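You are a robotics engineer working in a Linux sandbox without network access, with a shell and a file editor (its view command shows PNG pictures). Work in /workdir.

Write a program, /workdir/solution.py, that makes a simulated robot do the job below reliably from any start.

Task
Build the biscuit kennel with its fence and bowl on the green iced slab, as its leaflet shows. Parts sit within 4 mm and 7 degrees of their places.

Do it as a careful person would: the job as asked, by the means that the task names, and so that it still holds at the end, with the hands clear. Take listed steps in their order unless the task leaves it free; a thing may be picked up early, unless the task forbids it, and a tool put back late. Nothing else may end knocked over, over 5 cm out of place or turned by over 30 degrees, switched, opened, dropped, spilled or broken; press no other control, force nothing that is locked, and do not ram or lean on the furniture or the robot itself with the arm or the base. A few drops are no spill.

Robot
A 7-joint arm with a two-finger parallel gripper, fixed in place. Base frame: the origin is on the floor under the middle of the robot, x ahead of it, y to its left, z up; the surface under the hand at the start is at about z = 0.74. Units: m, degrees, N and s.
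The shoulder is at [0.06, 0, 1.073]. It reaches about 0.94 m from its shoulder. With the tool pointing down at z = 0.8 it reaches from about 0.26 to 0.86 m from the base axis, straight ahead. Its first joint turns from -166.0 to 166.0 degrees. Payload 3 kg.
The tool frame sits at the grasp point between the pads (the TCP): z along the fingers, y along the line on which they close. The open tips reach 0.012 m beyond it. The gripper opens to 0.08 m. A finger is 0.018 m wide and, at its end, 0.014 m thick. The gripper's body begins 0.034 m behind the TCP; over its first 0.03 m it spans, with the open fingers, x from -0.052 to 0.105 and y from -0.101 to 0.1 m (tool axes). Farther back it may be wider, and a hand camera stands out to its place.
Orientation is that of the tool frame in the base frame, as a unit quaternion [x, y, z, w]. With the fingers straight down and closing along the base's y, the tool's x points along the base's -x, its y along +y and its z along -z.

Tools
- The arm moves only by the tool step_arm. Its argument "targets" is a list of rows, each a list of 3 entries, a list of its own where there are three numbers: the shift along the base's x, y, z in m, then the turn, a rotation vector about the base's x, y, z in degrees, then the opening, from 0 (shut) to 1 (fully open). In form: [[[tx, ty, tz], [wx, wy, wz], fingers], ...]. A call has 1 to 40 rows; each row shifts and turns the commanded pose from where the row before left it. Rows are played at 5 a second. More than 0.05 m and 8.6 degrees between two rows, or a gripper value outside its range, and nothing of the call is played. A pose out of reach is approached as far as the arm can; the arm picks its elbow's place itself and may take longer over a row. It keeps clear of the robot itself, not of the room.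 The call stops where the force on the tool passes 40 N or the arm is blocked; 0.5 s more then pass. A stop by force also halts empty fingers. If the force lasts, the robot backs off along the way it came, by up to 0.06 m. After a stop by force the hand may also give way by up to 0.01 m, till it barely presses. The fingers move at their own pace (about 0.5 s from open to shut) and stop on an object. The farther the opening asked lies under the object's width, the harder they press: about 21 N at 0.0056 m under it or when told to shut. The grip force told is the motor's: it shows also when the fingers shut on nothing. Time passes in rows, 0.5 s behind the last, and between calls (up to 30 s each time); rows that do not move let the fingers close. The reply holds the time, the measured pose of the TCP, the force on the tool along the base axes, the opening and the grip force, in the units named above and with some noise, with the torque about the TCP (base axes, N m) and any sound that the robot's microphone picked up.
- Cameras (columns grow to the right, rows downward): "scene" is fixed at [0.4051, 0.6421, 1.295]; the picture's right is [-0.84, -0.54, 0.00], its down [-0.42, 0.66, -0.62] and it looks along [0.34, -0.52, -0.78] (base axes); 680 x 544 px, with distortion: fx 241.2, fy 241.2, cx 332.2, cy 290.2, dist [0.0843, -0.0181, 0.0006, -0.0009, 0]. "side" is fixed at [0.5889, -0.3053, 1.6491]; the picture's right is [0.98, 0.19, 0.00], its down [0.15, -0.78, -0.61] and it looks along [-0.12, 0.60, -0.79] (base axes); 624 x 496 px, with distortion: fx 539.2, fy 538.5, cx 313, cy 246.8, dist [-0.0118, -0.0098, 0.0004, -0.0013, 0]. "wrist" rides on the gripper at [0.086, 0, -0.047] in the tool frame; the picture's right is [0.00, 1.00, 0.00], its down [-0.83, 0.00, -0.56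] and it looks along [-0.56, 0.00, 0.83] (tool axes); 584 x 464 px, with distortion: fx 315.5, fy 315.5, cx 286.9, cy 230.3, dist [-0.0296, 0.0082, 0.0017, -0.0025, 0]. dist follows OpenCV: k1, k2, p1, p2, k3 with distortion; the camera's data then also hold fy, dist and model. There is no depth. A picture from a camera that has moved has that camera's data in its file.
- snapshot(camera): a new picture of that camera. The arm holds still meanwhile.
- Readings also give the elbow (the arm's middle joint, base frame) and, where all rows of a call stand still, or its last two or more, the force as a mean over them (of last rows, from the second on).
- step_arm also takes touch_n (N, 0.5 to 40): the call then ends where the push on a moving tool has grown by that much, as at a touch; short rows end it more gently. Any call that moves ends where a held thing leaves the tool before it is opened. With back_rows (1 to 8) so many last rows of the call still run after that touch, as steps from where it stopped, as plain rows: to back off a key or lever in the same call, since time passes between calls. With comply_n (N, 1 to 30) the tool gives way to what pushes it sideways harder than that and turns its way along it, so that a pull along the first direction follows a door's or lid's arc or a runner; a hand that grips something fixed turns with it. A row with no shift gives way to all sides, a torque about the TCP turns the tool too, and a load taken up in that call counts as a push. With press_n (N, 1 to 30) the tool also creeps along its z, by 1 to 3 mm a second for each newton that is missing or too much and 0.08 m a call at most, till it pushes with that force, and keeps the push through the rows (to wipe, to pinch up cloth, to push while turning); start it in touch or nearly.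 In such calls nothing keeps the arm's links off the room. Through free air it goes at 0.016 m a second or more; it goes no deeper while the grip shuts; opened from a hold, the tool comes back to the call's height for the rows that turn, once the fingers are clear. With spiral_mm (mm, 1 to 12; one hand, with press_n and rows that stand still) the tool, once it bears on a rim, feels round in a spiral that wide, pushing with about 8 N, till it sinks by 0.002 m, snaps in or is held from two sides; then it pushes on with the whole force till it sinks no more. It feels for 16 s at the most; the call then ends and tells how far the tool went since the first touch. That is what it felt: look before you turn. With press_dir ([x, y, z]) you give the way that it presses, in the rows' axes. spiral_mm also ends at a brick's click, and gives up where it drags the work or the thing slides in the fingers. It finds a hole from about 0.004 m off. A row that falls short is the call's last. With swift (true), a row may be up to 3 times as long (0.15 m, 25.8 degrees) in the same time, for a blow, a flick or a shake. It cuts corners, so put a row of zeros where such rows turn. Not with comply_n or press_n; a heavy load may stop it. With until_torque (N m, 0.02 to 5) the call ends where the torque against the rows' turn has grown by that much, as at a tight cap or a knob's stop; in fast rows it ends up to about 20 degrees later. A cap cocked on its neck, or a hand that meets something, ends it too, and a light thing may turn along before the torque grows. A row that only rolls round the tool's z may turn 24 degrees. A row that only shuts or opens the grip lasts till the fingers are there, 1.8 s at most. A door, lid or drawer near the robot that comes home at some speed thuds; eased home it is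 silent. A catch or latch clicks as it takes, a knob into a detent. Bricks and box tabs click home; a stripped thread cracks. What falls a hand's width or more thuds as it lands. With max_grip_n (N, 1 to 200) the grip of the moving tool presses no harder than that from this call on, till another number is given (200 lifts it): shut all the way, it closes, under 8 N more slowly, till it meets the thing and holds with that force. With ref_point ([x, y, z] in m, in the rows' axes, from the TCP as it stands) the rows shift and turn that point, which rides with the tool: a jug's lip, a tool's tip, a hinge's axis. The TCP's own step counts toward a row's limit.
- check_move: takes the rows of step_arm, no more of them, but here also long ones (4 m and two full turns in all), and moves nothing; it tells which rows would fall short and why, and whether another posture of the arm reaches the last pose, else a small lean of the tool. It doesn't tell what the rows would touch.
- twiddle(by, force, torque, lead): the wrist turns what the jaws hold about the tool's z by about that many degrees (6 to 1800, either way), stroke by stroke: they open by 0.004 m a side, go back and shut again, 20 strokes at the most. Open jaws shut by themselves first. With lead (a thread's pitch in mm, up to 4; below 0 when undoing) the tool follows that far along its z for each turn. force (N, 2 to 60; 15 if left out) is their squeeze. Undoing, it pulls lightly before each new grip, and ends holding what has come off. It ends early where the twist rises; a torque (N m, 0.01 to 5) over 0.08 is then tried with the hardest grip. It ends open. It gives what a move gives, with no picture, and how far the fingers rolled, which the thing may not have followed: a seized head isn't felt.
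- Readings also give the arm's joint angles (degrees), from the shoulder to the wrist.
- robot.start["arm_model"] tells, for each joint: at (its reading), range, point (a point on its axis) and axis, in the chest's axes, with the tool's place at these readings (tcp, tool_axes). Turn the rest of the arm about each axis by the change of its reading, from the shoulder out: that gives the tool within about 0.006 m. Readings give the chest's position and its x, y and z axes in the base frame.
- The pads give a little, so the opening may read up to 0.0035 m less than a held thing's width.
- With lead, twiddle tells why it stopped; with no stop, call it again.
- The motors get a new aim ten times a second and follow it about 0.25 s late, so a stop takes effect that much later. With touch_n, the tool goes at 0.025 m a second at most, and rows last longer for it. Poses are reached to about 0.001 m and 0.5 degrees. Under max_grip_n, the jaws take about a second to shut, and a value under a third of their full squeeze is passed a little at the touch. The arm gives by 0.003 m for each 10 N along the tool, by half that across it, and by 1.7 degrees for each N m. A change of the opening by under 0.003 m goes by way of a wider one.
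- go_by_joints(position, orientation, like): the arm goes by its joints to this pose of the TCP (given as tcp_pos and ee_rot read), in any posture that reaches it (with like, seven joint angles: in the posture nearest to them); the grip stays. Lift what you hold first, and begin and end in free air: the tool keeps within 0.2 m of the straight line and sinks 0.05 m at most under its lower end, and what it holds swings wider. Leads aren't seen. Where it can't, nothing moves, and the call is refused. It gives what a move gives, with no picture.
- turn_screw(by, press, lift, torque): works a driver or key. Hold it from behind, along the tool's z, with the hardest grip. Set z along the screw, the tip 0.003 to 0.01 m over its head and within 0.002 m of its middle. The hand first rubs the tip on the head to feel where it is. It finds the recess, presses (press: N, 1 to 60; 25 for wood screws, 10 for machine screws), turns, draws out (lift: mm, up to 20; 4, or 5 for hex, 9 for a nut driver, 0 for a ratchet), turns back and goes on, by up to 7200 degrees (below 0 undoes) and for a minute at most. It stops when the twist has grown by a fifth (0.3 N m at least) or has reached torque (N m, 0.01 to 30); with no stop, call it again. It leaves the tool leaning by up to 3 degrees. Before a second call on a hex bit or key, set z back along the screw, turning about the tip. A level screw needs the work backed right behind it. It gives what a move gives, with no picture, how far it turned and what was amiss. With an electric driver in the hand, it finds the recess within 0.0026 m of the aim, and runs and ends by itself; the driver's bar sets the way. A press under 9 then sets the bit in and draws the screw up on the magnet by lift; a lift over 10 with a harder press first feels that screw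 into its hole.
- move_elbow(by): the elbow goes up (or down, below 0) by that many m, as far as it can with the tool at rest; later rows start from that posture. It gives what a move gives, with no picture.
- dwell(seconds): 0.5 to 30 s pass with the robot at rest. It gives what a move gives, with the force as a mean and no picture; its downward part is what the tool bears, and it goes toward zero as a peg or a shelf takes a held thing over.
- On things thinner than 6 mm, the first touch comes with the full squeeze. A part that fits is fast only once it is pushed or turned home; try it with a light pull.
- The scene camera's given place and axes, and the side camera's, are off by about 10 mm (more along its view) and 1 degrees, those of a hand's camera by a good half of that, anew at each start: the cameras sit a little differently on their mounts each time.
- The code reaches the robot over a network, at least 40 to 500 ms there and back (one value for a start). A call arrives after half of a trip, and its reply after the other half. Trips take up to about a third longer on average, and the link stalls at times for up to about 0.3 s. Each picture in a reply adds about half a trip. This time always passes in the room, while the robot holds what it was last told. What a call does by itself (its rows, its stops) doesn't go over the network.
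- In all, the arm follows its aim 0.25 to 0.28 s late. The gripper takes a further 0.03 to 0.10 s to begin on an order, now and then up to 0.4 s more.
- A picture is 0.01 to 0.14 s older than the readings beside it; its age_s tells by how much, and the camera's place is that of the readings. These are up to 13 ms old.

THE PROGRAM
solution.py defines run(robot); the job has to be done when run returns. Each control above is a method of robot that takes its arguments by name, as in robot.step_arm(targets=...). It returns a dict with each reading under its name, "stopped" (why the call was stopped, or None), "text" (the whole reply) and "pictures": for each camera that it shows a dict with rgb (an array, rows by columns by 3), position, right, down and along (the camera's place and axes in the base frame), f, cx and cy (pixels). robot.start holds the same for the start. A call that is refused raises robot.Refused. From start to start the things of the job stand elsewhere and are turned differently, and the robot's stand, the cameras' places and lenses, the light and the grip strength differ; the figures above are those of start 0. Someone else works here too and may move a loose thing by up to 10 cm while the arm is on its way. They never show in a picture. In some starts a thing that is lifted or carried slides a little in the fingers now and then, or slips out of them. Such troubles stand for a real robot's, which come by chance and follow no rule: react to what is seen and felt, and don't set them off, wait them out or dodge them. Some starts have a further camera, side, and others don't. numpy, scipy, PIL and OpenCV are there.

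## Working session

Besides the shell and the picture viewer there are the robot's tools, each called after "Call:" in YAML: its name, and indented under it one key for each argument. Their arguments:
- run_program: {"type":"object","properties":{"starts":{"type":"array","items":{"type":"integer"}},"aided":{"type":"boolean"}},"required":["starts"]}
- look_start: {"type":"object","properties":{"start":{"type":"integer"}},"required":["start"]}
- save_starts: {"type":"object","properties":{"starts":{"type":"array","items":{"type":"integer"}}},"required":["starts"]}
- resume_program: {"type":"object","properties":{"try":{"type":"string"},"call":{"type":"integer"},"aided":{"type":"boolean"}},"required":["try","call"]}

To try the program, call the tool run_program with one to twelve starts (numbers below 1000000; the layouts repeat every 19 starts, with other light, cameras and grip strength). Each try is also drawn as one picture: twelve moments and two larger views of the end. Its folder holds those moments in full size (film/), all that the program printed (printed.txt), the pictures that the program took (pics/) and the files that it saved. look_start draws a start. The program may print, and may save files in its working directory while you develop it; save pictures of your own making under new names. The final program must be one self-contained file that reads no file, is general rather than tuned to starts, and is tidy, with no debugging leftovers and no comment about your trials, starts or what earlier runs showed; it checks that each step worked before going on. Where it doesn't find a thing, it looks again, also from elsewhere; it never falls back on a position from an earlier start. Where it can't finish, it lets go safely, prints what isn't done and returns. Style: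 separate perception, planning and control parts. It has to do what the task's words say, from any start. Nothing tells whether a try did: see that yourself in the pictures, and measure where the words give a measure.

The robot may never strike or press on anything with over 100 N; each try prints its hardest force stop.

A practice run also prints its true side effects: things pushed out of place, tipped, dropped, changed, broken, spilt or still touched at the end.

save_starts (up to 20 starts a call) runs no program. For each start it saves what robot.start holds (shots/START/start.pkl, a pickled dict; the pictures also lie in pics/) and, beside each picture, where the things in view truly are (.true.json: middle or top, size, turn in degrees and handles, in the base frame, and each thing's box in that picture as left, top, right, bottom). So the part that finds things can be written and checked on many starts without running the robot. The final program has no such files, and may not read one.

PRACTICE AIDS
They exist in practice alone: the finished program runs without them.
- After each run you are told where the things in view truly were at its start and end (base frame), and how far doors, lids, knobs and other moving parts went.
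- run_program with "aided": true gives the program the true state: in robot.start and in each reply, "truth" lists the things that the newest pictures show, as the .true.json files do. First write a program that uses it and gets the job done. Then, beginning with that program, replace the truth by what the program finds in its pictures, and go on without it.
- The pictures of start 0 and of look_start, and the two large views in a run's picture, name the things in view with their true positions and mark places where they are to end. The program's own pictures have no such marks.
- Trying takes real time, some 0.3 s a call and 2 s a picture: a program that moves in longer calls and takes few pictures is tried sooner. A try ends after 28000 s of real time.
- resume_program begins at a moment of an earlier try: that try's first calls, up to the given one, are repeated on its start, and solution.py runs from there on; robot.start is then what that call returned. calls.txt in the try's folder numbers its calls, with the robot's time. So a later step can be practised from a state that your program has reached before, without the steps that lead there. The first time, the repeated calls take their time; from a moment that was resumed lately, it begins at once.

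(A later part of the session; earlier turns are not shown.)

```bash
cd /workdir/dev; cat src/00_head.py src/10_kit.py
```

```text
"""Builds the biscuit kennel, its bowl and its fence on the iced slab.

Lengths are in mm and angles in degrees, except in the calls to the robot.  Poses are 4 x 4 matrices.  Most work is
done in the board frame: the origin lies on the baking board under its middle, x runs along the board toward the
fence, y toward the leaflet and z up.  The file has five parts: geometry, the kit, perception, planning and control,
followed by the job itself.
"""
import itertools
from dataclasses import dataclass, field
from functools import cache, cached_property

import cv2
import numpy as np
from scipy.spatial import ConvexHull
from scipy.spatial.transform import Rotation


class Trouble(Exception):
    """A step has not gone as planned."""


# ======================================================================================================================
# Geometry
# ======================================================================================================================

def move(x=0.0, y=0.0, z=0.0):
    pose = np.eye(4)
    pose[:3, 3] = x, y, z
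    return pose


def turn(x=0.0, y=0.0, z=0.0):
    """The pose that turns by this rotation vector."""
    pose = np.eye(4)
    pose[:3, :3] = cv2.Rodrigues(np.radians([x, y, z]).astype(float))[0]
    return pose


def frame(axes, place):
    pose = move(*place)
    pose[:3, :3] = Rotation.from_matrix(axes).as_matrix()
    return pose


def inverse(pose):
    out = np.eye(4)
    out[:3, :3] = pose[:3, :3].T
    out[:3, 3] = -pose[:3, :3].T @ pose[:3, 3]
    return out


def apply(pose, points):
    return np.asarray(points, float) @ pose[:3, :3].T + pose[:3, 3]


def twist(six):
    return move(*six[:3]) @ turn(*six[3:])


def rotation_vector(axes):
    return Rotation.from_matrix(axes).as_rotvec(degrees=True)


def difference(start, end):
    """Shift and rotation vector from one pose to another, in the axes that both are given in."""
    return np.r_[end[:3, 3] - start[:3, 3], rotation_vector(end[:3, :3] @ start[:3, :3].T)]


def length(vector):
    return float(np.linalg.norm(vector))


def unit(vector):
    return np.asarray(vector, float) / max(length(vector), 1e-12)


def bearing(vector):
    return float(np.degrees(np.arctan2(vector[1], vector[0])))


def angle_between(a, b):
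    return float(np.degrees(np.arccos(np.clip(unit(a) @ unit(b), -1, 1))))


def swing(start, end):
    """The smallest turn that takes one direction into another."""
    return turn(*unit(np.cross(start, end)) * angle_between(start, end))


def about(point, motion):
    """The motion, made about a point instead of the origin."""
    return move(*point) @ motion @ move(*-np.asarray(point))


def wrap(angle):
    return (angle + 180) % 360 - 180


def box(x0, x1, y0, y1, z0, z1):
    return np.array(list(itertools.product((x0, x1), (y0, y1), (z0, z1))), float)


def prism(outline, half):
    """A convex outline in the xz plane, drawn out along y."""
    return np.array([(x, y, z) for x, z in outline for y in (-half, half)], float)


def lathe(profile, sides=32):
    """A convex (radius, height) profile, turned about z."""
    around = np.arange(sides) * 2 * np.pi / sides
    return np.array([(r * np.cos(a), r * np.sin(a), z) for r, z in profile for a in around])


def mirrored(outline):
    return [(-x, z) for x, z in outline]


def lattice(low, high, spacing):
    """Evenly spread points in a box, its faces included."""
    axes = [np.linspace(a, b, int(np.ceil((b - a) / spacing)) + 1) for a, b in zip(low, high)]
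    return np.stack(np.meshgrid(*axes, indexing='ij'), axis=-1).reshape(-1, len(axes))


def some(points, count):
    return points[np.random.default_rng(0).permutation(len(points))[:count]]


def ramp(value, zero, one):
    return np.clip((value - zero) / (one - zero), 0, 1)


# ======================================================================================================================
# The kit: shapes of the parts, of the slab and of the hand, and where the leaflet puts each part
# ======================================================================================================================

TABLE = -9.0                        # height of the table top
LAWN = 18.0                         # height of the slab's green icing
LAWN_MIDDLE, LAWN_SIZE = (0, 55), (260, 175)
KENNEL = move(-50, 60, LAWN)
SLOPE = 35.0                        # of the roof
SOCKETS = (32, -13), (112, -13), (112, 35), (112, 115)
BOWL_RING = 64, 73
DOWN = np.diag([-1.0, 1.0, -1.0, 1.0])      # the tool pointing down, its camera looking along x


class Solid:
    """A convex piece of one colour.  Pieces of one group merge into a single outline."""

    def __init__(self, corners, colour='white', group=0):
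        self.corners, self.colour, self.group = corners, colour, group
        self.planes = np.unique(ConvexHull(corners).equations.round(4), axis=0)
        self.middle = corners.mean(axis=0)
        self.radius = np.linalg.norm(corners - self.middle, axis=1).max()

    def distance(self, points):
        """How far outside the points are, at least; below zero inside."""
        return (points @ self.planes[:, :3].T + self.planes[:, 3]).max(axis=1)

    def surface(self, spacing):
        points = lattice(self.corners.min(axis=0), self.corners.max(axis=0), spacing)
        heights = points @ self.planes[:, :3].T + self.planes[:, 3]
        points = points - heights.max(axis=1, keepdims=True) * self.planes[heights.argmax(axis=1), :3]
        return points[(abs(heights.max(axis=1)) < spacing / 2) & (self.distance(points) < 0.3)]


@dataclass(eq=False)
class Kind:
    """A kind of thing.  The colour of its first solid is the one that it is known by."""
    name: str
    solids: list
    round: bool = False                                 # about its z axis
    flips: list = field(default_factory=list)           # other poses in which it looks and fits the same
    rests: list = field(default_factory=list)           # turns in which it comes to rest, the usual one first
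    stands: list = field(default_factory=list)          # turns to set it down in, the handiest first
    entry: float = 0.0                                  # height over its seat at which it is clear of its neighbours

    def __post_init__(self):
        self.colour = self.solids[0].colour
        self.corners = np.vstack([solid.corners for solid in self.solids])
        self.low, self.high = self.corners.min(axis=0), self.corners.max(axis=0)
        self.middle, self.radius = (self.low + self.high) / 2, length(self.high - self.low) / 2

    def distance(self, points, colour=None):
        return np.min([s.distance(points) for s in self.solids if colour in (None, s.colour)], axis=0)

    @cached_property
    def trim(self):
        """Its pieces of other colours, or else a speck."""
        return Kind(self.name, [s for s in self.solids if s.colour != self.colour] or [Solid(box(*(0, 0.01) * 3))])

    @cached_property
    def cloud(self):
        """Points that cover its surface."""
        return np.vstack([self.corners] + [solid.surface(4) for solid in self.solids])

    @cached_property
    def core(self):
        """Points inside its coloured body."""
        points = lattice(self.low + 1.5, self.high - 1.5, 2.5)
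        return some(points[self.distance(points, self.colour) < -1], 120)

    @cached_property
    def halo(self):
        """Points a little way outside it."""
        points = lattice(self.low - 9, self.high + 9, 3)
        return some(points[abs(self.distance(points) - 7) < 2], 160)


@dataclass(eq=False)
class Thing:
    kind: Kind
    pose: np.ndarray
    quality: float = 1.0            # how well the pictures bear the pose out, from 0 to 1

    @property
    def middle(self):
        return apply(self.pose, self.kind.middle)

    def distance(self, points):
        return self.kind.distance(apply(inverse(self.pose), points))

    def off(self, place):
        """How far it is from a place, and by what angle."""
        turns = [(inverse(place @ flip) @ self.pose)[:3, :3] for flip in [UPRIGHT] + self.kind.flips]
        angles = [angle_between(axes[:, 2], (0, 0, 1)) if self.kind.round else length(rotation_vector(axes))
                  for axes in turns]
        return length(self.middle - apply(place, self.kind.middle)), min(angles)


def biscuit(outlines):
    """An upright biscuit from the convex pieces of its outline, each given for one side of its middle."""
    return [Solid(prism(side, 3.8), 'biscuit') for piece in outlines for side in (piece, mirrored(piece))]


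def gable(arch):
    """A gable whose lower edge follows the arch from its middle to the slot for the side wall."""
    def top(x):
        return x, 99.8 - x * np.tan(np.radians(SLOPE))
    middle = [[a, b, top(b[0]), top(a[0])] for a, b in zip(arch, arch[1:]) if a[0] < b[0]]
    foot = [(35.2, 0.2), (44.8, 0.2), (44.8, 27.8), (35.2, 27.8)]
    leg = [(44.8, 0.2), (57.7, 0.2), top(57.7), top(44.8)]
    lip = [(51.8, 53.8), (57.2, 50.0), (66.4, 63.1), (61.0, 66.9)]
    return biscuit(middle + [foot, leg, lip])


def side_wall():
    return biscuit([[(0, 0.2), (33.2, 0.2), (35.2, 2.2), (35.2, 61.8), (0, 61.8)],
                    [(35.2, 29), (44.8, 29), (44.8, 61.8), (35.2, 61.8)],
                    [(44.8, 2.2), (46.8, 0.2), (57.7, 0.2), (57.7, 61.8), (44.8, 61.8)]])


def slab():
    (x, y), (long, wide) = LAWN_MIDDLE, LAWN_SIZE
    layers = [box(-long / 2 + inset, long / 2 - inset, -wide / 2 + inset, wide / 2 - inset, -depth, -depth)
              for inset, depth in ((2, 0.2), (0.3, 2), (0.3, 5.5))]
    solids = [Solid(np.vstack(layers) + (x, y, LAWN), 'lawn')]
    icing = [lathe([(12, 0), (12, 11)]) + (*place, LAWN) for place in SOCKETS]
    icing.append(lathe([(21, 0), (21, 6)]) + (*BOWL_RING, LAWN))
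    jaw = [(0, 0), (6, 0), (6, 9), (1.6, 9), (0, 6.8)]
    for row, side in itertools.product((-40, 40), (0, 180)):
        place = KENNEL @ move(y=row) @ turn(z=side)
        icing.append(apply(place @ move(x=58.8), prism(jaw, 4.9)))
        icing += [apply(place @ move(x=26.5) @ turn(z=way) @ move(x=4.8), prism(jaw, 6.3)) for way in (-90, 90)]
    return solids + [Solid(corners, group=1) for corners in icing]


def board():
    """The baking board with the low holders that the parts come in."""
    holders = [lathe([(12, 0), (12, 7)], 12) + (x, -111, 0) for x in (-100, -55, -10, 35)]
    holders += [box(-7, 7, 4.6, 11, 0, 10) * (1, side, 1) + (x, y, 0)
                for x in (-297, -243) for y in (-110, -35, 40, 115) for side in (-1, 1)]
    holders += [box(-4, 4, -16, 16, 0, 7) + (x, y, 0) for x in (230, 310) for y in (-135, -80, -25)]
    return [Solid(corners) for corners in [box(-400, 400, -165, 165, TABLE, 0)] + holders]


ABOUT = turn(z=180)
UPRIGHT, ON_SIDE, ON_FACE, OVERTURNED = np.eye(4), turn(y=90), turn(x=90), turn(x=180)
PLATE = dict(flips=[ABOUT], rests=[UPRIGHT, ON_FACE])
GABLE = dict(stands=[UPRIGHT, turn(y=-82.1), ON_FACE], entry=14, **PLATE)
ARCH = [(0, 51), (8.5, 48.7), (14.7, 42.5), (17, 34), (17, 0.2), (35.2, 0.2)]

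CLOSED_GABLE = Kind('closed gable', gable([(0, 0.2), (35.2, 0.2)]), **GABLE)
DOORWAY_GABLE = Kind('doorway gable', gable(ARCH), **GABLE)
GABLES = CLOSED_GABLE, DOORWAY_GABLE
WALL = Kind('side wall', side_wall(), stands=[UPRIGHT, ON_SIDE, ON_FACE], entry=82, **PLATE)
ROOF = Kind('roof', [Solid(box(-32.8, 32.8, -61.8, 61.8, 0.2, 6), 'cocoa'),
                     Solid(lathe([(8.9, 6), (8.9, 19), (4.3, 23.8)]), 'red', group=1)],
            flips=[ABOUT], rests=[UPRIGHT, turn(y=152.5)], stands=[UPRIGHT, turn(x=75), turn(y=152.5)], entry=18)
STICK = Kind('ridge stick', [Solid(lathe([(5.9, -58), (5.9, 58)]), 'red'),
                             Solid(lathe([(5.9, 58), (5.9, 61.8)])), Solid(lathe([(5.9, -58), (5.9, -61.8)]))],
             round=True, flips=[OVERTURNED], rests=[ON_SIDE], stands=[ON_SIDE], entry=14)
BOWL = Kind('bowl', [Solid(lathe([(14.8, 0.2), (15.8, 1.2), (15.8, 17), (14.8, 18)]), 'carob')],
            round=True, rests=[UPRIGHT, ON_SIDE], stands=[UPRIGHT, turn(y=35), ON_SIDE], entry=14)
POST = Kind('post', [Solid(lathe([(6.9, 4), (6.9, 29)]), 'mint'),
                     Solid(lathe([(5.3, 0.1), (6.9, 2), (6.9, 4)])), Solid(lathe([(6.9, 29), (6.9, 33.6)])),
                     Solid(lathe([(3.9, 33.6), (3.9, 47.8), (2.2, 50)]))],
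            round=True, rests=[UPRIGHT, ON_SIDE], stands=[UPRIGHT, ON_SIDE], entry=22)
RAIL = Kind('rail', [Solid(box(-53.8, 53.8, -10.8, 10.8, -3.8, 3.8), 'pink')],
            flips=[ABOUT, OVERTURNED, ABOUT @ OVERTURNED], rests=[UPRIGHT, ON_FACE], stands=[UPRIGHT, turn(x=64)],
            entry=22)

SLAB = Thing(Kind('slab', slab()), np.eye(4))
BOARD = Thing(Kind('board', board()), np.eye(4))
FINGER = Kind('finger', [Solid(box(-10, 10, 0, 14.5, -8, 12.5)),
                         Solid(np.vstack([box(-10, 10, 3, 15, -1, 0), box(-12, 12, 8, 29, -60, -22)]))])


def fingers(tool, opening):
    return [Thing(FINGER, tool @ side @ move(y=opening / 2)) for side in (UPRIGHT, ABOUT)]


def ground(x, y):
    """The height of what lies under these places: table, board or slab."""
    on_board = (abs(x) <= 400) & (abs(y) <= 165)
    on_slab = (abs(x - LAWN_MIDDLE[0]) <= LAWN_SIZE[0] / 2 + 5) & (abs(y - LAWN_MIDDLE[1]) <= LAWN_SIZE[1] / 2 + 5)
    return np.where(on_slab, LAWN, np.where(on_board, 0.0, TABLE))


@dataclass(eq=False)
class Seat:
    name: str
    kind: Kind
    pose: np.ndarray
    drop: float = 0.0               # the part is let go this much higher, where the fingers have no room

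    def takes(self, thing):
        """Whether the thing sits here, with a margin for the error of measuring it."""
        distance, angle = thing.off(self.pose)
        return thing.kind is self.kind and distance < 3 and angle < 5


def leaflet():
    """The places of all parts, in the leaflet's order."""
    ridge = KENNEL @ move(z=100)
    return [Seat('back gable', CLOSED_GABLE, KENNEL @ move(y=40)),
            Seat('front gable', DOORWAY_GABLE, KENNEL @ move(y=-40)),
            Seat('right wall', WALL, KENNEL @ move(x=40) @ turn(z=90)),
            Seat('left wall', WALL, KENNEL @ move(x=-40) @ turn(z=90)),
            Seat('left roof', ROOF, ridge @ turn(y=-SLOPE) @ move(x=-34.6)),
            Seat('right roof', ROOF, ridge @ turn(y=SLOPE) @ move(x=34.6)),
            Seat('ridge stick', STICK, ridge @ move(z=6.3) @ turn(z=90) @ ON_SIDE, drop=4),
            Seat('bowl', BOWL, move(*BOWL_RING, LAWN)),
            *(Seat(f'post {n + 1}', POST, move(*place, LAWN)) for n, place in enumerate(SOCKETS)),
            Seat('side rail', RAIL, move(112, 75, LAWN + 38) @ turn(z=90)),
            Seat('front rail', RAIL, move(72, -13, LAWN + 38))]
```

```bash
cd /workdir/dev; head -c 17000 src/20_perception.py
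```

```text
# ======================================================================================================================
# Perception
# ======================================================================================================================

# Colours after white balance: ranges of hue, saturation and brightness, each as (none, full, full, none).
ANY = -999, -998, 998, 999
COLOURS = {
    'lawn': [((62, 74, 120, 130), (0.28, 0.4, 2, 3), (0.04, 0.08, 2, 3))],
    'mint': [((60, 80, 170, 190), (0.09, 0.17, 2, 3), (0.04, 0.08, 2, 3))],
    'biscuit': [((2, 9, 27, 32), (0.58, 0.7, 2, 3), (0.06, 0.12, 2, 3))],
    'cocoa': [((-15, -3, 21, 27), (0.3, 0.42, 2, 3), (0.03, 0.07, 0.5, 0.62))],
    'red': [((-30, -18, 5, 11), (0.4, 0.55, 2, 3), (0.18, 0.3, 2, 3))],
    'pink': [((-50, -38, -6, 2), (0.08, 0.16, 0.62, 0.72), (0.18, 0.28, 2, 3))],
    'carob': [(ANY, ANY, (-2, -1, 0.05, 0.1)), ((-25, -10, 20, 28), (0.12, 0.22, 2, 3), (-2, -1, 0.26, 0.4))],
    'white': [(ANY, (-2, -1, 0.24, 0.36), (0.12, 0.22, 2, 3))],
}
PART_COLOURS = 'mint', 'biscuit', 'cocoa', 'red', 'pink', 'carob'
ICING_GAP = {'mint': 5, 'red': 11, 'biscuit': 4, 'cocoa': 6}      # width of the white stripes in a colour
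DEBUG = False
FOUND, SURE, PLAIN = 0.35, 0.72, 0.92       # qualities from which a thing counts as seen, borne out, and beyond doubt


def disc(radius):
    return cv2.getStructuringElement(cv2.MORPH_ELLIPSE, (2 * radius + 1,) * 2)


def sample(image, pixels):
    flat = pixels.reshape(-1, 2).astype(np.float32)
    rows = np.pad(flat, ((0, -len(flat) % 256 + 256), (0, 0))).reshape(-1, 256, 2)
    values = cv2.remap(image, rows, None, cv2.INTER_LINEAR)
    return values.reshape(-1, *image.shape[2:])[:len(flat)].reshape(*pixels.shape[:-1], *image.shape[2:])


class View:
    """A picture without its distortion.  `given` is the camera's pose as the robot tells it, in the base frame."""

    def __init__(self, picture, opening=0.0, white=(1, 1, 1)):
        self.lens = np.array([[picture['f'], 0, picture['cx']], [0, picture.get('fy', picture['f']), picture['cy']],
                              [0, 0, 1]], float)
        self.size = picture['rgb'].shape[1::-1]
        source, _ = cv2.initUndistortRectifyMap(self.lens, np.array(picture.get('dist', np.zeros(5)), float), None,
                                                self.lens, self.size, cv2.CV_32FC2)
        self.valid = ((source > 2) & (source < np.subtract(self.size, 3))).all(axis=2).astype(np.uint8)
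        rgb = cv2.remap(picture['rgb'].astype(np.float32) / 255, source, None, cv2.INTER_CUBIC,
                        borderMode=cv2.BORDER_REPLICATE)
        self.rgb = cv2.GaussianBlur(rgb.clip(0, 1), (0, 0), 0.7) / np.float32(white)
        self.given = frame(np.array([picture['right'], picture['down'], picture['along']]).T,
                           np.array(picture['position']) * 1000)
        self.opening, self.shades = opening, {}
        self.camera = self.tool = None              # in the board frame, once that is known

    def project(self, points):
        """Pixels of points that are given in the camera's frame."""
        return points[..., :2] / np.maximum(points[..., 2:], 1) * np.diag(self.lens)[:2] + self.lens[:2, 2]

    def shows(self, pixels):
        return sample(self.valid, pixels) > 0

    def shade(self, colour, distance=None):
        """How much each pixel is of a colour.  With a distance, stripes that are seen from there are filled in."""
        gap = int(ICING_GAP.get(colour, 0) * self.lens[0, 0] / distance / 2 + 0.7) if distance else 0
        if (colour, gap) in self.shades:
            return self.shades[colour, gap]
        if gap:
            shade = self.shade(colour)
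            if colour == 'mint':
                lawn = cv2.morphologyEx(self.shade('lawn'), cv2.MORPH_OPEN, disc(gap + 1))
                shade = cv2.subtract(shade, cv2.multiply(cv2.dilate(lawn, disc(2)), 3))
            shade = cv2.morphologyEx(shade, cv2.MORPH_CLOSE, disc(gap))
        else:
            hue, saturation, value = cv2.split(cv2.cvtColor(self.rgb, cv2.COLOR_RGB2HSV))
            channels = np.where(hue > 270, hue - 360, hue), saturation, value
            shade = 255 * np.max([np.min([np.minimum(ramp(c, a, b), ramp(c, e, d))
                                          for c, (a, b, d, e) in zip(channels, ranges)], axis=0)
                                  for ranges in COLOURS[colour]], axis=0)
        self.shades[colour, gap] = shade.astype(np.uint8)
        return self.shades[colour, gap]

    def steep(self):
        """The pixels that look almost straight down, where a post's white top hides its stripes."""
        columns, rows = np.meshgrid(*((np.arange(n) - self.lens[k, 2]) / self.lens[k, k] for k, n in enumerate(self.size)))
        return -(np.dstack([columns, rows, np.ones_like(rows)]) @ self.camera[2, :3]) > 0.9 * np.sqrt(1 + columns ** 2 + rows ** 2)

    def covered(self, things, margin=0):
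        """The pixels on which the things appear."""
        mask = np.zeros_like(self.valid)
        for thing in things:
            for solid in thing.kind.solids:
                corners = apply(inverse(self.camera) @ thing.pose, solid.corners)
                if corners[:, 2].min() > 10:
                    cv2.fillConvexPoly(mask, cv2.convexHull(self.project(corners).round().astype(np.int32)), 1)
        return cv2.dilate(mask, disc(margin)) > 0

    def hides(self, points, things):
        return hidden(self.camera[:3, 3], points, things + fingers(self.tool, self.opening))


def hidden(eye, points, things):
    """Which of the points lie behind the things, seen from the eye."""
    behind = np.zeros(len(points), bool)
    for thing in things:
        local = inverse(thing.pose)
        start = apply(local, eye)
        rays = apply(local, points) - start
        span = np.linalg.norm(rays, axis=1)
        rays /= span[:, None]
        for solid in thing.kind.solids:
            middle = solid.middle - start
            near = np.flatnonzero(~behind & (middle @ middle - (rays @ middle) ** 2 < solid.radius ** 2))
            if len(near):
                slope = rays[near] @ solid.planes[:, :3].T + 1e-9
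                cross = -(solid.planes[:, :3] @ start + solid.planes[:, 3] + 0.1) / slope
                enter = np.where(slope < 0, cross, 0).max(axis=1)
                leave = np.where(slope > 0, cross, np.inf).min(axis=1)
                behind[near] = np.minimum(leave, span[near] - 1.5) > enter
    return behind


@dataclass
class Edges:
    """Points on a thing's outline in one view, and where the picture has an edge for each."""
    points: np.ndarray              # in the thing's frame
    normals: np.ndarray             # outward, in the picture
    pixels: np.ndarray
    weights: np.ndarray             # zero where there is none


def outline(view, kind, pose):
    """Points along the outline of a thing at a pose in the camera's frame, with their normals and their solids."""
    covered, found = {}, []
    for number, solid in enumerate(kind.solids):
        corners = apply(pose, solid.corners)
        if corners[:, 2].min() < 10:
            continue
        pixels = view.project(corners)
        start = cv2.convexHull(pixels.astype(np.float32), returnPoints=False)[:, 0]
        end = np.roll(start, -1)
        mask = covered.setdefault(solid.group, np.zeros_like(view.valid))
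        cv2.fillConvexPoly(mask, np.round(pixels[start] * 16).astype(np.int32), 1, shift=4)
        sides = pixels[end] - pixels[start]
        spans = np.linalg.norm(sides, axis=1)
        marks = np.r_[0, np.cumsum(spans)]
        along = np.arange(1.25, marks[-1], 2.5)
        side = np.searchsorted(marks, along) - 1
        share = (along - marks[side]) / spans[side]
        near, far = share * corners[start[side], 2], (1 - share) * corners[end[side], 2]
        share = (near / (near + far))[:, None]
        points = solid.corners[start[side]] * (1 - share) + solid.corners[end[side]] * share
        found.append(np.c_[points, sides[side, ::-1] * (1, -1) / spans[side, None], np.full(len(side), number)])
    found = np.vstack(found + [np.zeros((0, 6))])
    points, normals, numbers = found[:, :3], found[:, 3:5], found[:, 5].astype(int)
    pixels = view.project(apply(pose, points))
    keep = view.shows(pixels + 3 * normals) & view.shows(pixels - 3 * normals)
    groups = np.array([solid.group for solid in kind.solids])[numbers]
    for group, mask in covered.items():
        keep &= (groups != group) | (sample(mask, pixels + 2 * normals) == 0)
    return points[keep], normals[keep], numbers[keep]


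def find_edges(view, thing, pose, reach, others):
    """For each visible point of the outline, the best edge within `reach` mm that has the right colour inside it."""
    kind = thing.kind
    points, normals, numbers = outline(view, kind, pose)
    visible = ~view.hides(apply(view.camera @ pose, points), others + [Thing(kind, view.camera @ pose)])
    points, normals, numbers = points[visible], normals[visible], numbers[visible]
    distance = length(apply(pose, kind.middle))
    steps = int(2 * max(reach * view.lens[0, 0] / distance, 2))
    offsets = np.arange(-steps - 8, steps + 9) / 2
    pixels = view.project(apply(pose, points))
    lines = pixels[:, None] + offsets[:, None] * normals[:, None]
    aside = normals[:, None, ::-1] * (1, -1)
    left, right = sample(view.rgb, lines + aside), sample(view.rgb, lines - aside)
    profile = (left + right) / 2
    brightness = 0.25 + profile[:, 1:-1].max(axis=2)
    rise = np.linalg.norm(profile[:, 2:] - profile[:, :-2], axis=2)
    slant = np.linalg.norm(left - right, axis=2)[:, 1:-1] / 2
    shade = np.zeros(lines.shape[:2], np.float32)
    colours = np.array([solid.colour for solid in kind.solids])[numbers]
    for colour in set(colours):
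        shade[colours == colour] = sample(view.shade(colour, distance), lines[colours == colour]) / 255
    if kind.colour != 'lawn':
        shade[colours == 'white'] *= 1 - sample(view.shade(kind.colour, distance), lines[colours == 'white']) / 255
    at = np.arange(8, len(offsets) - 8)
    inside = np.mean([shade[:, at - k] for k in (3, 5, 7)], axis=0)
    outside = np.mean([shade[:, at + k] for k in (3, 5, 7)], axis=0)
    before, peak, after = rise[:, at - 2], rise[:, at - 1], rise[:, at]
    strength = ramp(peak / brightness[:, at - 1], 0.015, 0.1) + peak
    score = (strength * inside * (1 - (0.65 if reach <= 2 else 0.95) * outside) * ramp(slant[:, at - 1] / (peak + 1e-6), 0.8, 0.4)
             * (peak >= before) * (peak > after))
    rows, best = np.arange(len(points)), (score * (1 - 0.4 * (offsets[at] / (steps / 2)) ** 2)).argmax(axis=1)
    before, peak, after = before[rows, best], peak[rows, best], after[rows, best]
    shift = offsets[at][best] + (0.25 * (before - after) / np.minimum(before - 2 * peak + after, -1e-6)).clip(-0.5, 0.5)
    return Edges(points, normals, pixels + shift[:, None] * normals, ramp(score[rows, best], 0.05, 0.6))


def misfit(view, edges, pose):
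    return ((view.project(apply(pose, edges.points)) - edges.pixels) * edges.normals).sum(axis=1)


def adjust(thing, views, seen_at, spread, reaches, others):
    """The numbers x, each within about its spread of zero, for which the poses seen_at(view, x) match the pictures."""
    x, prior = np.zeros(len(spread)), np.diag(1 / np.square(spread, dtype=float))
    for reach in reaches:
        found = [find_edges(view, thing, seen_at(view, x), reach, others) for view in views]
        weights = np.concatenate([edges.weights * 30 / (30 + edges.weights.sum()) for edges in found])
        scale = np.concatenate([np.full(len(edges.weights), max(0.6, 0.3 * reach * view.lens[0, 0] / length(
            apply(seen_at(view, x), thing.kind.middle)))) for view, edges in zip(views, found)])

        def errors(values):
            return np.concatenate([misfit(view, edges, seen_at(view, values)) for view, edges in zip(views, found)])

        start, error = x, errors(x)
        slopes = np.array([errors(x + step) - error for step in np.eye(len(x)) * 0.01]).T / 0.01
        for _ in range(6):
            trust = weights / (1 + ((error + slopes @ (x - start)) / scale) ** 2) ** 2 / (1.5 * scale) ** 2
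            weighted = slopes.T * trust
            x = start - np.linalg.solve(weighted @ slopes + prior, weighted @ error + prior @ start)
    return x


def colouring(thing, views, others):
    """For the points of the thing's body that the views can see, how much they show its colour."""
    core, others, shades = apply(thing.pose, thing.kind.core), others + [Thing(thing.kind.trim, thing.pose)], [[]]
    for view in views:
        pixels = view.project(apply(inverse(view.camera), core))
        shade = view.shade(thing.kind.colour, length(thing.middle - view.camera[:3, 3]))
        shades.append(sample(shade, pixels[view.shows(pixels) & ~view.hides(core, others)]) / 255)
    return np.concatenate(shades)


def judge(thing, views, others, slack=0.6):
    """How well the pictures show the thing at its pose: by its colour, and by edges along all sides of its outline."""
    edged, counts = [0], [0.01]
    for view in views:
        pose = inverse(view.camera) @ thing.pose
        edges = find_edges(view, thing, pose, 2, others)
        limit = np.maximum(1.2, slack * view.lens[0, 0] / apply(pose, edges.points)[:, 2])
        met = edges.normals[(edges.weights > 0.1) & (abs(misfit(view, edges, pose)) < limit)]
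        edged.append(np.trace(np.linalg.solve(edges.normals.T @ edges.normals + np.eye(2), met.T @ met)) / 2)
        counts.append(len(edges.weights))
    coloured = colouring(thing, views, others)
    usual = {POST: 0.5, STICK: 0.4}.get(thing.kind, 0.75)           # white stripes hardly show on the white board
    return float(coloured.sum() / (len(coloured) + 3) * np.average(edged, weights=counts) / usual)


def supported(thing, others):
    """Whether the thing could rest at its pose, with something under it on all sides of its middle."""
    cloud = apply(thing.pose, thing.kind.cloud)
    gaps = np.min([cloud[:, 2] - TABLE] + [other.distance(cloud) for other in others], axis=0)
    feet = cloud[gaps < 3, :2] - apply(thing.pose, thing.kind.core).mean(axis=0)[:2]
    return (feet @ lathe([(1, 0)])[:, :2].T).max(axis=0, initial=-99).min() > -3


def settled(thing):
    """Takes the noise out of the tilt of a thing that rests in one of its usual ways."""
    kind, pose = thing.kind, thing.pose
    if kind.round and abs(pose[2, 2]) < 0.7:
        across = unit(np.cross((0, 0, 1), pose[:3, 2]))
        pose = frame(np.c_[np.cross(across, pose[:3, 2]), across, pose[:3, 2]], pose[:3, 3])
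    for rest, flip in itertools.product(kind.rests + kind.stands[1:2], [UPRIGHT] + kind.flips):
        up = pose[:3, :3] @ (rest @ flip)[2, :3]
        if angle_between(up, (0, 0, 1)) < min(5, 150 / kind.radius):
            pose = about(thing.middle, swing(up, (0, 0, 1))) @ pose
    return Thing(kind, pose, thing.quality)


def refine(thing, views, others, spread=(6, 6, 3, 4, 4, 6), reaches=None, pivot=None, slack=0.6):
    """The thing at the pose near its own that fits the views best.  The spread is given in the pivot's axes."""
    pivot = move(*thing.middle) if pivot is None else pivot
    rest, reaches = inverse(pivot) @ thing.pose, reaches or (3 + thing.kind.radius / 8, 6, 4, 2, 1.5)
    x = adjust(thing, views, lambda view, x: inverse(view.camera) @ pivot @ twist(x) @ rest, spread, reaches, others)
    better = Thing(thing.kind, pivot @ twist(x) @ rest)
    better.quality = judge(better, views, others, slack)
    return better


class Votes:
    """For each cell of the space over the table, what the views say about its colour."""
    CELL, LOW, SHAPE = 3.0, np.array([-444.0, -228.0, TABLE]), (310, 146, 52)

    def __init__(self, views, known):
        self.counts, self.known = np.zeros((*self.SHAPE[::-1], len(PART_COLOURS) + 3), np.uint8), known
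        for view in views:
            taken = view.covered(known, 2)
            shades = [(view.shade(colour, view.camera[2, 3] * (0.5 if colour in ('biscuit', 'cocoa') else 1)) > 127)
                      for colour in PART_COLOURS]
            bare = ~np.any(shades, axis=0) & ~taken
            labels = np.dstack([shade & ~taken for shade in shades] + [~bare, bare, bare & ~view.steep()])
            labels = labels * (view.valid * ~view.covered(fingers(view.tool, view.opening)))[..., None]
            grid = view.lens @ (inverse(view.camera) @ move(*self.LOW))[:3] * (self.CELL, self.CELL, self.CELL, 1)
            for z in range(self.SHAPE[2]):
                plane = np.c_[grid[:, :2], grid[:, 2] * z + grid[:, 3]]
                self.counts[z] += cv2.warpPerspective(labels, plane, self.SHAPE[:2],
                                                      flags=cv2.INTER_NEAREST | cv2.WARP_INVERSE_MAP)

    def filled(self, colour):
        """The share of the views that see the colour in a cell.  One that sees another part there counts little."""
  
```

```bash
cd /workdir/dev; tail -c +17001 src/20_perception.py
```

```text
      own, parts, bare = (self.counts[..., n].astype(np.float32)
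                            for n in (PART_COLOURS.index(colour), -3, -1 if colour == 'mint' else -2))
        return own / (own + 0.2 * (parts - own) + (2 if colour in ('mint', 'red', 'carob') else 6) * bare + 1)

    def resting(self, kind, rests, count):
        """The likeliest poses of things of a kind that rest in these ways, on the ground or on a holder."""
        filled = self.filled(kind.colour)
        rows, columns = np.nonzero(cv2.dilate(filled.max(axis=0), disc(2)) > 0.4)
        flat = self.LOW[:2] + self.CELL * np.c_[columns, rows]
        filled = np.pad(filled, 32)
        strides = np.array(filled.strides[::-1]) // filled.itemsize
        filled = filled.ravel()
        found = []
        for rest, lift in itertools.product(rests, (0, 7)):
            floor = apply(rest, kind.corners - kind.middle)[:, 2].min()
            places = np.c_[flat, ground(*flat.T) + lift - floor]
            cells = (np.round((places - self.LOW) / self.CELL).astype(int) + 32) @ strides
            span = 1 if kind.round and rest is UPRIGHT else 360 if rest is not UPRIGHT else 180
            for heading in np.arange(0, span, min(30, 400 / kind.radius)):
                turned = turn(z=heading) @ rest
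                core, halo = (np.round(apply(turned, points - kind.middle) / self.CELL).astype(int) @ strides
                              for points in (kind.core, kind.halo))
                halo = halo[apply(turned, kind.halo - kind.middle)[:, 2] > floor]
                likely = np.arange(len(cells))
                for some_core in (core[:4], core[:16]):
                    likely = likely[filled[cells[likely, None] + some_core].mean(axis=1) > 0.25]
                scores = (filled[cells[likely, None] + core].mean(axis=1)
                          - filled[cells[likely, None] + halo].mean(axis=1))
                found += [(score, places[cell], turned) for score, cell in zip(scores, likely) if score > 0.12]
        return self.best(kind, found, count, 0.4 * kind.radius + 6, 180)

    def tumbled(self, kind, count):
        """The likeliest poses of a thing that may lie in any way, found by improving many chance poses."""
        filled, chance = self.filled(kind.colour), np.random.default_rng(0)
        cells = (self.LOW + self.CELL * lattice((0, 0, 0), np.subtract(self.SHAPE, 1), 1).astype(np.float32))
        filled[(cells[:, 2] < ground(cells[:, 0], cells[:, 1]) - 1).reshape(self.SHAPE).T] = -1
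        odds = np.maximum(filled.T.ravel() - 0.3, 0).astype(float) ** 4 + 1e-15
        filled, probes = np.pad(filled, 1, constant_values=-1), np.vstack([kind.core, kind.halo]) - kind.middle

        def score(places, axes):
            points = places[:, None] + probes @ axes.transpose(0, 2, 1)
            x, y, z = np.round((points - self.LOW) / self.CELL + 1).astype(int).clip(0, np.add(self.SHAPE, 1)).T
            inside, outside = np.split(filled[z, y, x], [len(kind.core)])
            return inside.mean(axis=0) - outside.clip(0).mean(axis=0)

        places = cells[chance.choice(len(cells), 600, p=odds / odds.sum())].astype(float)
        axes = Rotation.from_quat(chance.normal(size=(len(places), 4))).as_matrix()
        scores = score(places, axes)
        for size in np.geomspace(0.5, 0.03, 120):
            moved = places + chance.normal(size=places.shape) * size * kind.radius * 0.3
            turned = Rotation.from_rotvec(chance.normal(size=places.shape) * size * 0.7).as_matrix() @ axes
            trial = score(moved, turned)
            better = trial > scores
            places[better], axes[better], scores[better] = moved[better], turned[better], trial[better]
        found = [(score, place, frame(turned, (0, 0, 0))) for score, place, turned in zip(scores, places, axes)]
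        return self.best(kind, found, count, 10, 15)

    def best(self, kind, found, count, distance, angle):
        """Of poses given as score, middle and turn, the best that differ by the distance or the angle."""
        tried, chosen = [], []
        for score, place, turned in sorted(found, key=lambda entry: -entry[0])[:4000]:
            guess = Thing(kind, move(*place) @ turned @ move(*-kind.middle), score)
            if all(length(place - other) > distance or angle < 180 and guess.off(pose)[1] > angle
                   for other, pose in tried):
                tried.append((place, guess.pose))
                chosen += [guess] * (not any(overlap(guess, thing) for thing in self.known))
            if len(chosen) == count or score < 0.12:
                break
        return chosen


def overlap(one, other):
    """Whether two things take up the same room."""
    inside = other.distance(apply(one.pose, one.kind.core)) < 1
    return inside.mean() > 0.15 or length(one.middle - other.middle) < 8


def views_of(thing, views, others, count=4):
    """The views that show the most of a thing."""
    core = apply(thing.pose, thing.kind.core[:30])
    others = others + [Thing(thing.kind.trim, thing.pose)]

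    def worth(view):
        points = apply(inverse(view.camera), core)
        shown = view.shows(view.project(points))
        return (shown & ~view.hides(core, others)).mean() / length(points.mean(axis=0)) if shown.any() else 0

    ranked = sorted(((worth(view), view) for view in views), key=lambda entry: -entry[0])
    return [view for value, view in ranked[:count] if value > 0]


class Stocktaking:
    """Works out from a set of views where the parts of the kit are, given what was known before."""

    def __init__(self, views, kit):
        self.views, self.kit, self.found = views, kit, []

    def wants(self, kind):
        """How many more things of a kind there are.  The two gables are told apart at the end."""
        kinds = GABLES if kind in GABLES else (kind,)
        return sum(other in kinds for other in self.kit) - sum(thing.kind in kinds for thing in self.found)

    def admits(self, thing):
        return self.wants(thing.kind) > 0 and not any(overlap(thing, other) for other in self.found)

    def fit(self, guess, others, spread=(6, 6, 3, 4, 4, 6)):
        """The guess, fitted to the views that show it best.  A pose in which nothing could rest counts less."""
        others = [BOARD, SLAB] + others
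        views = views_of(guess, self.views, others)
        thing = settled(refine(guess, views, others, spread)) if views else Thing(guess.kind, guess.pose, 0)
        if thing.kind in GABLES:
            thing.quality = max(judge(Thing(kind, thing.pose), views, others) for kind in GABLES)
        thing.quality *= 1 if supported(thing, others) else 0.75
        if DEBUG == 2: print('   ', round(guess.quality, 2), show(thing), supported(thing, others))
        return thing

    def check(self, known):
        """Takes over the known things that the views bear out or can't see, and returns the doubtful ones."""
        doubtful = []
        for thing in known:
            others = [other for other in known if other is not thing]
            views = views_of(thing, self.views, [BOARD, SLAB] + others)
            coloured = colouring(thing, views, [BOARD, SLAB] + others)
            if len(coloured) < len(thing.kind.core):
                self.found.append(thing)
                continue
            old, new = judge(thing, views, [BOARD, SLAB] + others), self.fit(thing, others)
            if DEBUG == 2: print('      known', round(old, 2), round(coloured.mean(), 2), len(coloured))
            if max(old, new.quality) > SURE:
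                self.found.append(new if new.quality > old + 0.15 else thing)
            elif coloured.mean() > 0.5:
                doubtful += [new, Thing(thing.kind, thing.pose, max(old + 0.15, 0.5))]
        return doubtful

    def seek(self, guesses_of, spread):
        """Takes in the new things that are beyond doubt, and returns the doubtful ones."""
        kinds, doubtful = [kind for kind in dict.fromkeys(self.kit) if self.wants(kind)], []
        if kinds:
            votes = Votes(self.views, list(self.found))
            for guess in sorted((g for kind in kinds for g in guesses_of(votes, kind)), key=lambda g: -g.quality):
                if self.admits(guess):
                    thing = self.fit(guess, self.found, spread)
                    upright = thing.pose[2, :3] @ thing.kind.rests[0][2, :3] > 0.998
                    thing.quality += 0.1 * upright
                    (self.found if upright and thing.quality > PLAIN and self.admits(thing) else doubtful).append(thing)
        return doubtful

    def tell_gables_apart(self, known):
        """A gable that has not moved keeps its kind.  Of the others, the one that looks more open has the doorway."""
        def openness(thing):
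            others = [BOARD, SLAB] + [other for other in self.found if other is not thing]
            closed, doorway = (judge(Thing(kind, thing.pose), views_of(thing, self.views, others), others)
                               for kind in GABLES)
            return doorway - closed

        gables, kinds = [thing for thing in self.found if thing.kind in GABLES], [k for k in GABLES if k in self.kit]
        for thing, old in itertools.product(list(gables), known):
            if old.kind in kinds and thing in gables and overlap(thing, old):
                thing.kind = old.kind
                gables.remove(thing)
                kinds.remove(old.kind)
        gables.sort(key=openness)
        if len(gables) == 1 and openness(gables[0]) > 0:
            kinds.reverse()
        for thing, kind in zip(gables, kinds):
            thing.kind = kind

    def take(self, known):
        """First the things known before, then those that stand as they should, then those that lie in other ways."""
        def upright(votes, kind):
            return votes.resting(kind, kind.rests[:1], 4 + 2 * self.wants(kind))

        def fallen(votes, kind):
            return votes.resting(kind, kind.rests[1:], 3) + votes.tumbled(kind, 4 + 3 * self.wants(kind))

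        doubtful = self.check(known) + self.seek(upright, (6, 6, 3, 4, 4, 6)) + self.seek(fallen, (6, 6, 6, 10, 10, 10))
        for thing in sorted(doubtful, key=lambda thing: -thing.quality):
            if thing.quality > FOUND and self.admits(thing):
                self.found.append(thing)
        self.tell_gables_apart(known)
        return self.found


def refine_held(held, view, others):
    """The thing in the fingers, with its pose in the tool frame.  It may have slid or swung between the pads."""
    spread = 3 if held.kind is STICK else 0.4, 1, 1.5, 0.7, 1.5, 2 if held.kind is ROOF else 0.7
    best = None
    for slide, tip in ((0, 0), (6, 0), (0, 10), (0, -10), (12, 0), (-6, 0), (5, 20), (5, -20), (5, 35), (5, -35)):
        guess = Thing(held.kind, view.tool @ move(z=slide) @ turn(y=tip) @ held.pose)
        seen = refine(guess, [view], others, spread, (5, 3, 3, 2, 1.5, 1), view.tool, slack=1.2)
        if best is None or seen.quality > best.quality + 0.15:
            best = seen
        if best.quality > SURE:
            break
    return Thing(held.kind, inverse(view.tool) @ best.pose, best.quality)


def spot_slab(view, height):
    """The rough pose of the board in the base frame, if the view shows the slab lying at about that height."""
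    cell, low, size = 3.0, np.array([-200.0, -1000.0, height]), (450, 667)
    plane = view.lens @ (inverse(view.given) @ move(*low))[:3, [0, 1, 3]] * (cell, cell, 1)
    green = cv2.warpPerspective(view.shade('lawn') * view.valid, plane, size, flags=cv2.WARP_INVERSE_MAP) > 127
    green &= lattice((0, 0), np.subtract(size, 1), 1).reshape(*size, 2).transpose(1, 0, 2) @ plane[2, :2] > -plane[2, 2]
    best = None
    for contour in cv2.findContours(green.astype(np.uint8), cv2.RETR_EXTERNAL, cv2.CHAIN_APPROX_SIMPLE)[0]:
        middle, sides, heading = cv2.minAreaRect(contour)
        off = abs(np.log((np.sort(sides)[::-1] + 1) * cell / LAWN_SIZE)).max()
        off += max(0.0, 0.75 - cv2.contourArea(contour) / (np.prod(sides) + 1))
        if off < 0.3 and (best is None or off < best[0]):
            best = off, low + (*np.multiply(middle, cell), 0), heading + 90 * (sides[1] > sides[0])
    if best is None:
        return None
    _, place, heading = best
    heading += 180 * (abs(wrap(heading + 90 - bearing(place))) > 90)        # the leaflet stands on the far side
    return move(*place) @ turn(z=heading) @ move(-LAWN_MIDDLE[0], -LAWN_MIDDLE[1], -LAWN)


class Eye:
    """The wrist camera, with what has been learnt about its mount and its colours."""

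    def __init__(self, robot, arm):
        self.robot, self.arm = robot, arm
        self.mounts, self.mount_error, self.white = [], np.eye(4), np.ones(3)

    def look(self):
        view = View(self.robot.snapshot(camera='wrist')['pictures']['wrist'], self.arm.opening, self.white)
        self.mounts.append(inverse(self.arm.reading) @ view.given)
        return self.locate(view)

    def locate(self, view):
        mount = np.median(self.mounts, axis=0)
        given = inverse(self.arm.reach.board) @ view.given
        view.camera, view.tool = given @ self.mount_error, given @ inverse(frame(mount[:3, :3], mount[:3, 3]))
        return view

    def balance(self, views):
        """Takes the bare board around the slab for white."""
        flat = lattice((-200, -90), (170, 150), 6)
        board = np.c_[flat, np.zeros(len(flat))][ground(*flat.T) == 0]
        pixels = [view.project(apply(inverse(view.camera), board)) for view in views]
        rgb = np.vstack([sample(view.rgb, p[view.shows(p)]) for view, p in zip(views, pixels)])
        top = rgb.max(axis=1)
        tint = np.median(rgb[(rgb.min(axis=1) > 0.65 * top) & (top > 0.4) & (top < 0.97)], axis=0)
        self.white = self.white * tint / tint.mean()
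        for view in views:
            view.rgb, view.shades = view.rgb / np.float32(tint / tint.mean()), {}

    def follow_slab(self, views, things):
        """Moves the board frame along if the views show that the slab has been shifted."""
        seen = refine(SLAB, views, things, (3, 3, 0.01, 0.01, 0.01, 1), (6, 4, 2, 1.5))
        if seen.quality > max(SURE, judge(SLAB, views, things) + 0.15):
            if DEBUG: print('   SLAB MOVED', difference(np.eye(4), seen.pose), seen.quality)
            self.arm.reach.board = self.arm.reach.board @ seen.pose
            for view in views:
                self.locate(view)

    def calibrate(self, views):
        """Finds the board's pose and the camera's mount from views of the slab.  Tells how well they then fit."""
        for kind, reaches in ((Kind('lawn', SLAB.kind.solids[:1]), (30, 15, 8, 4)), (SLAB.kind, (5, 3, 2, 1.5, 1.5))):
            x = adjust(Thing(kind, np.eye(4)), views, lambda view, x: inverse(view.camera @ twist(x[6:])) @ twist(x[:6]),
                       (20, 20, 20, 0.01, 0.01, 5, 8, 8, 10, 1, 1, 1), reaches, [])
            self.arm.reach.board = self.arm.reach.board @ twist(x[:6])
            self.mount_error = self.mount_error @ twist(x[6:])
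            for view in views:
                self.locate(view)
        return judge(SLAB, views, [])
```

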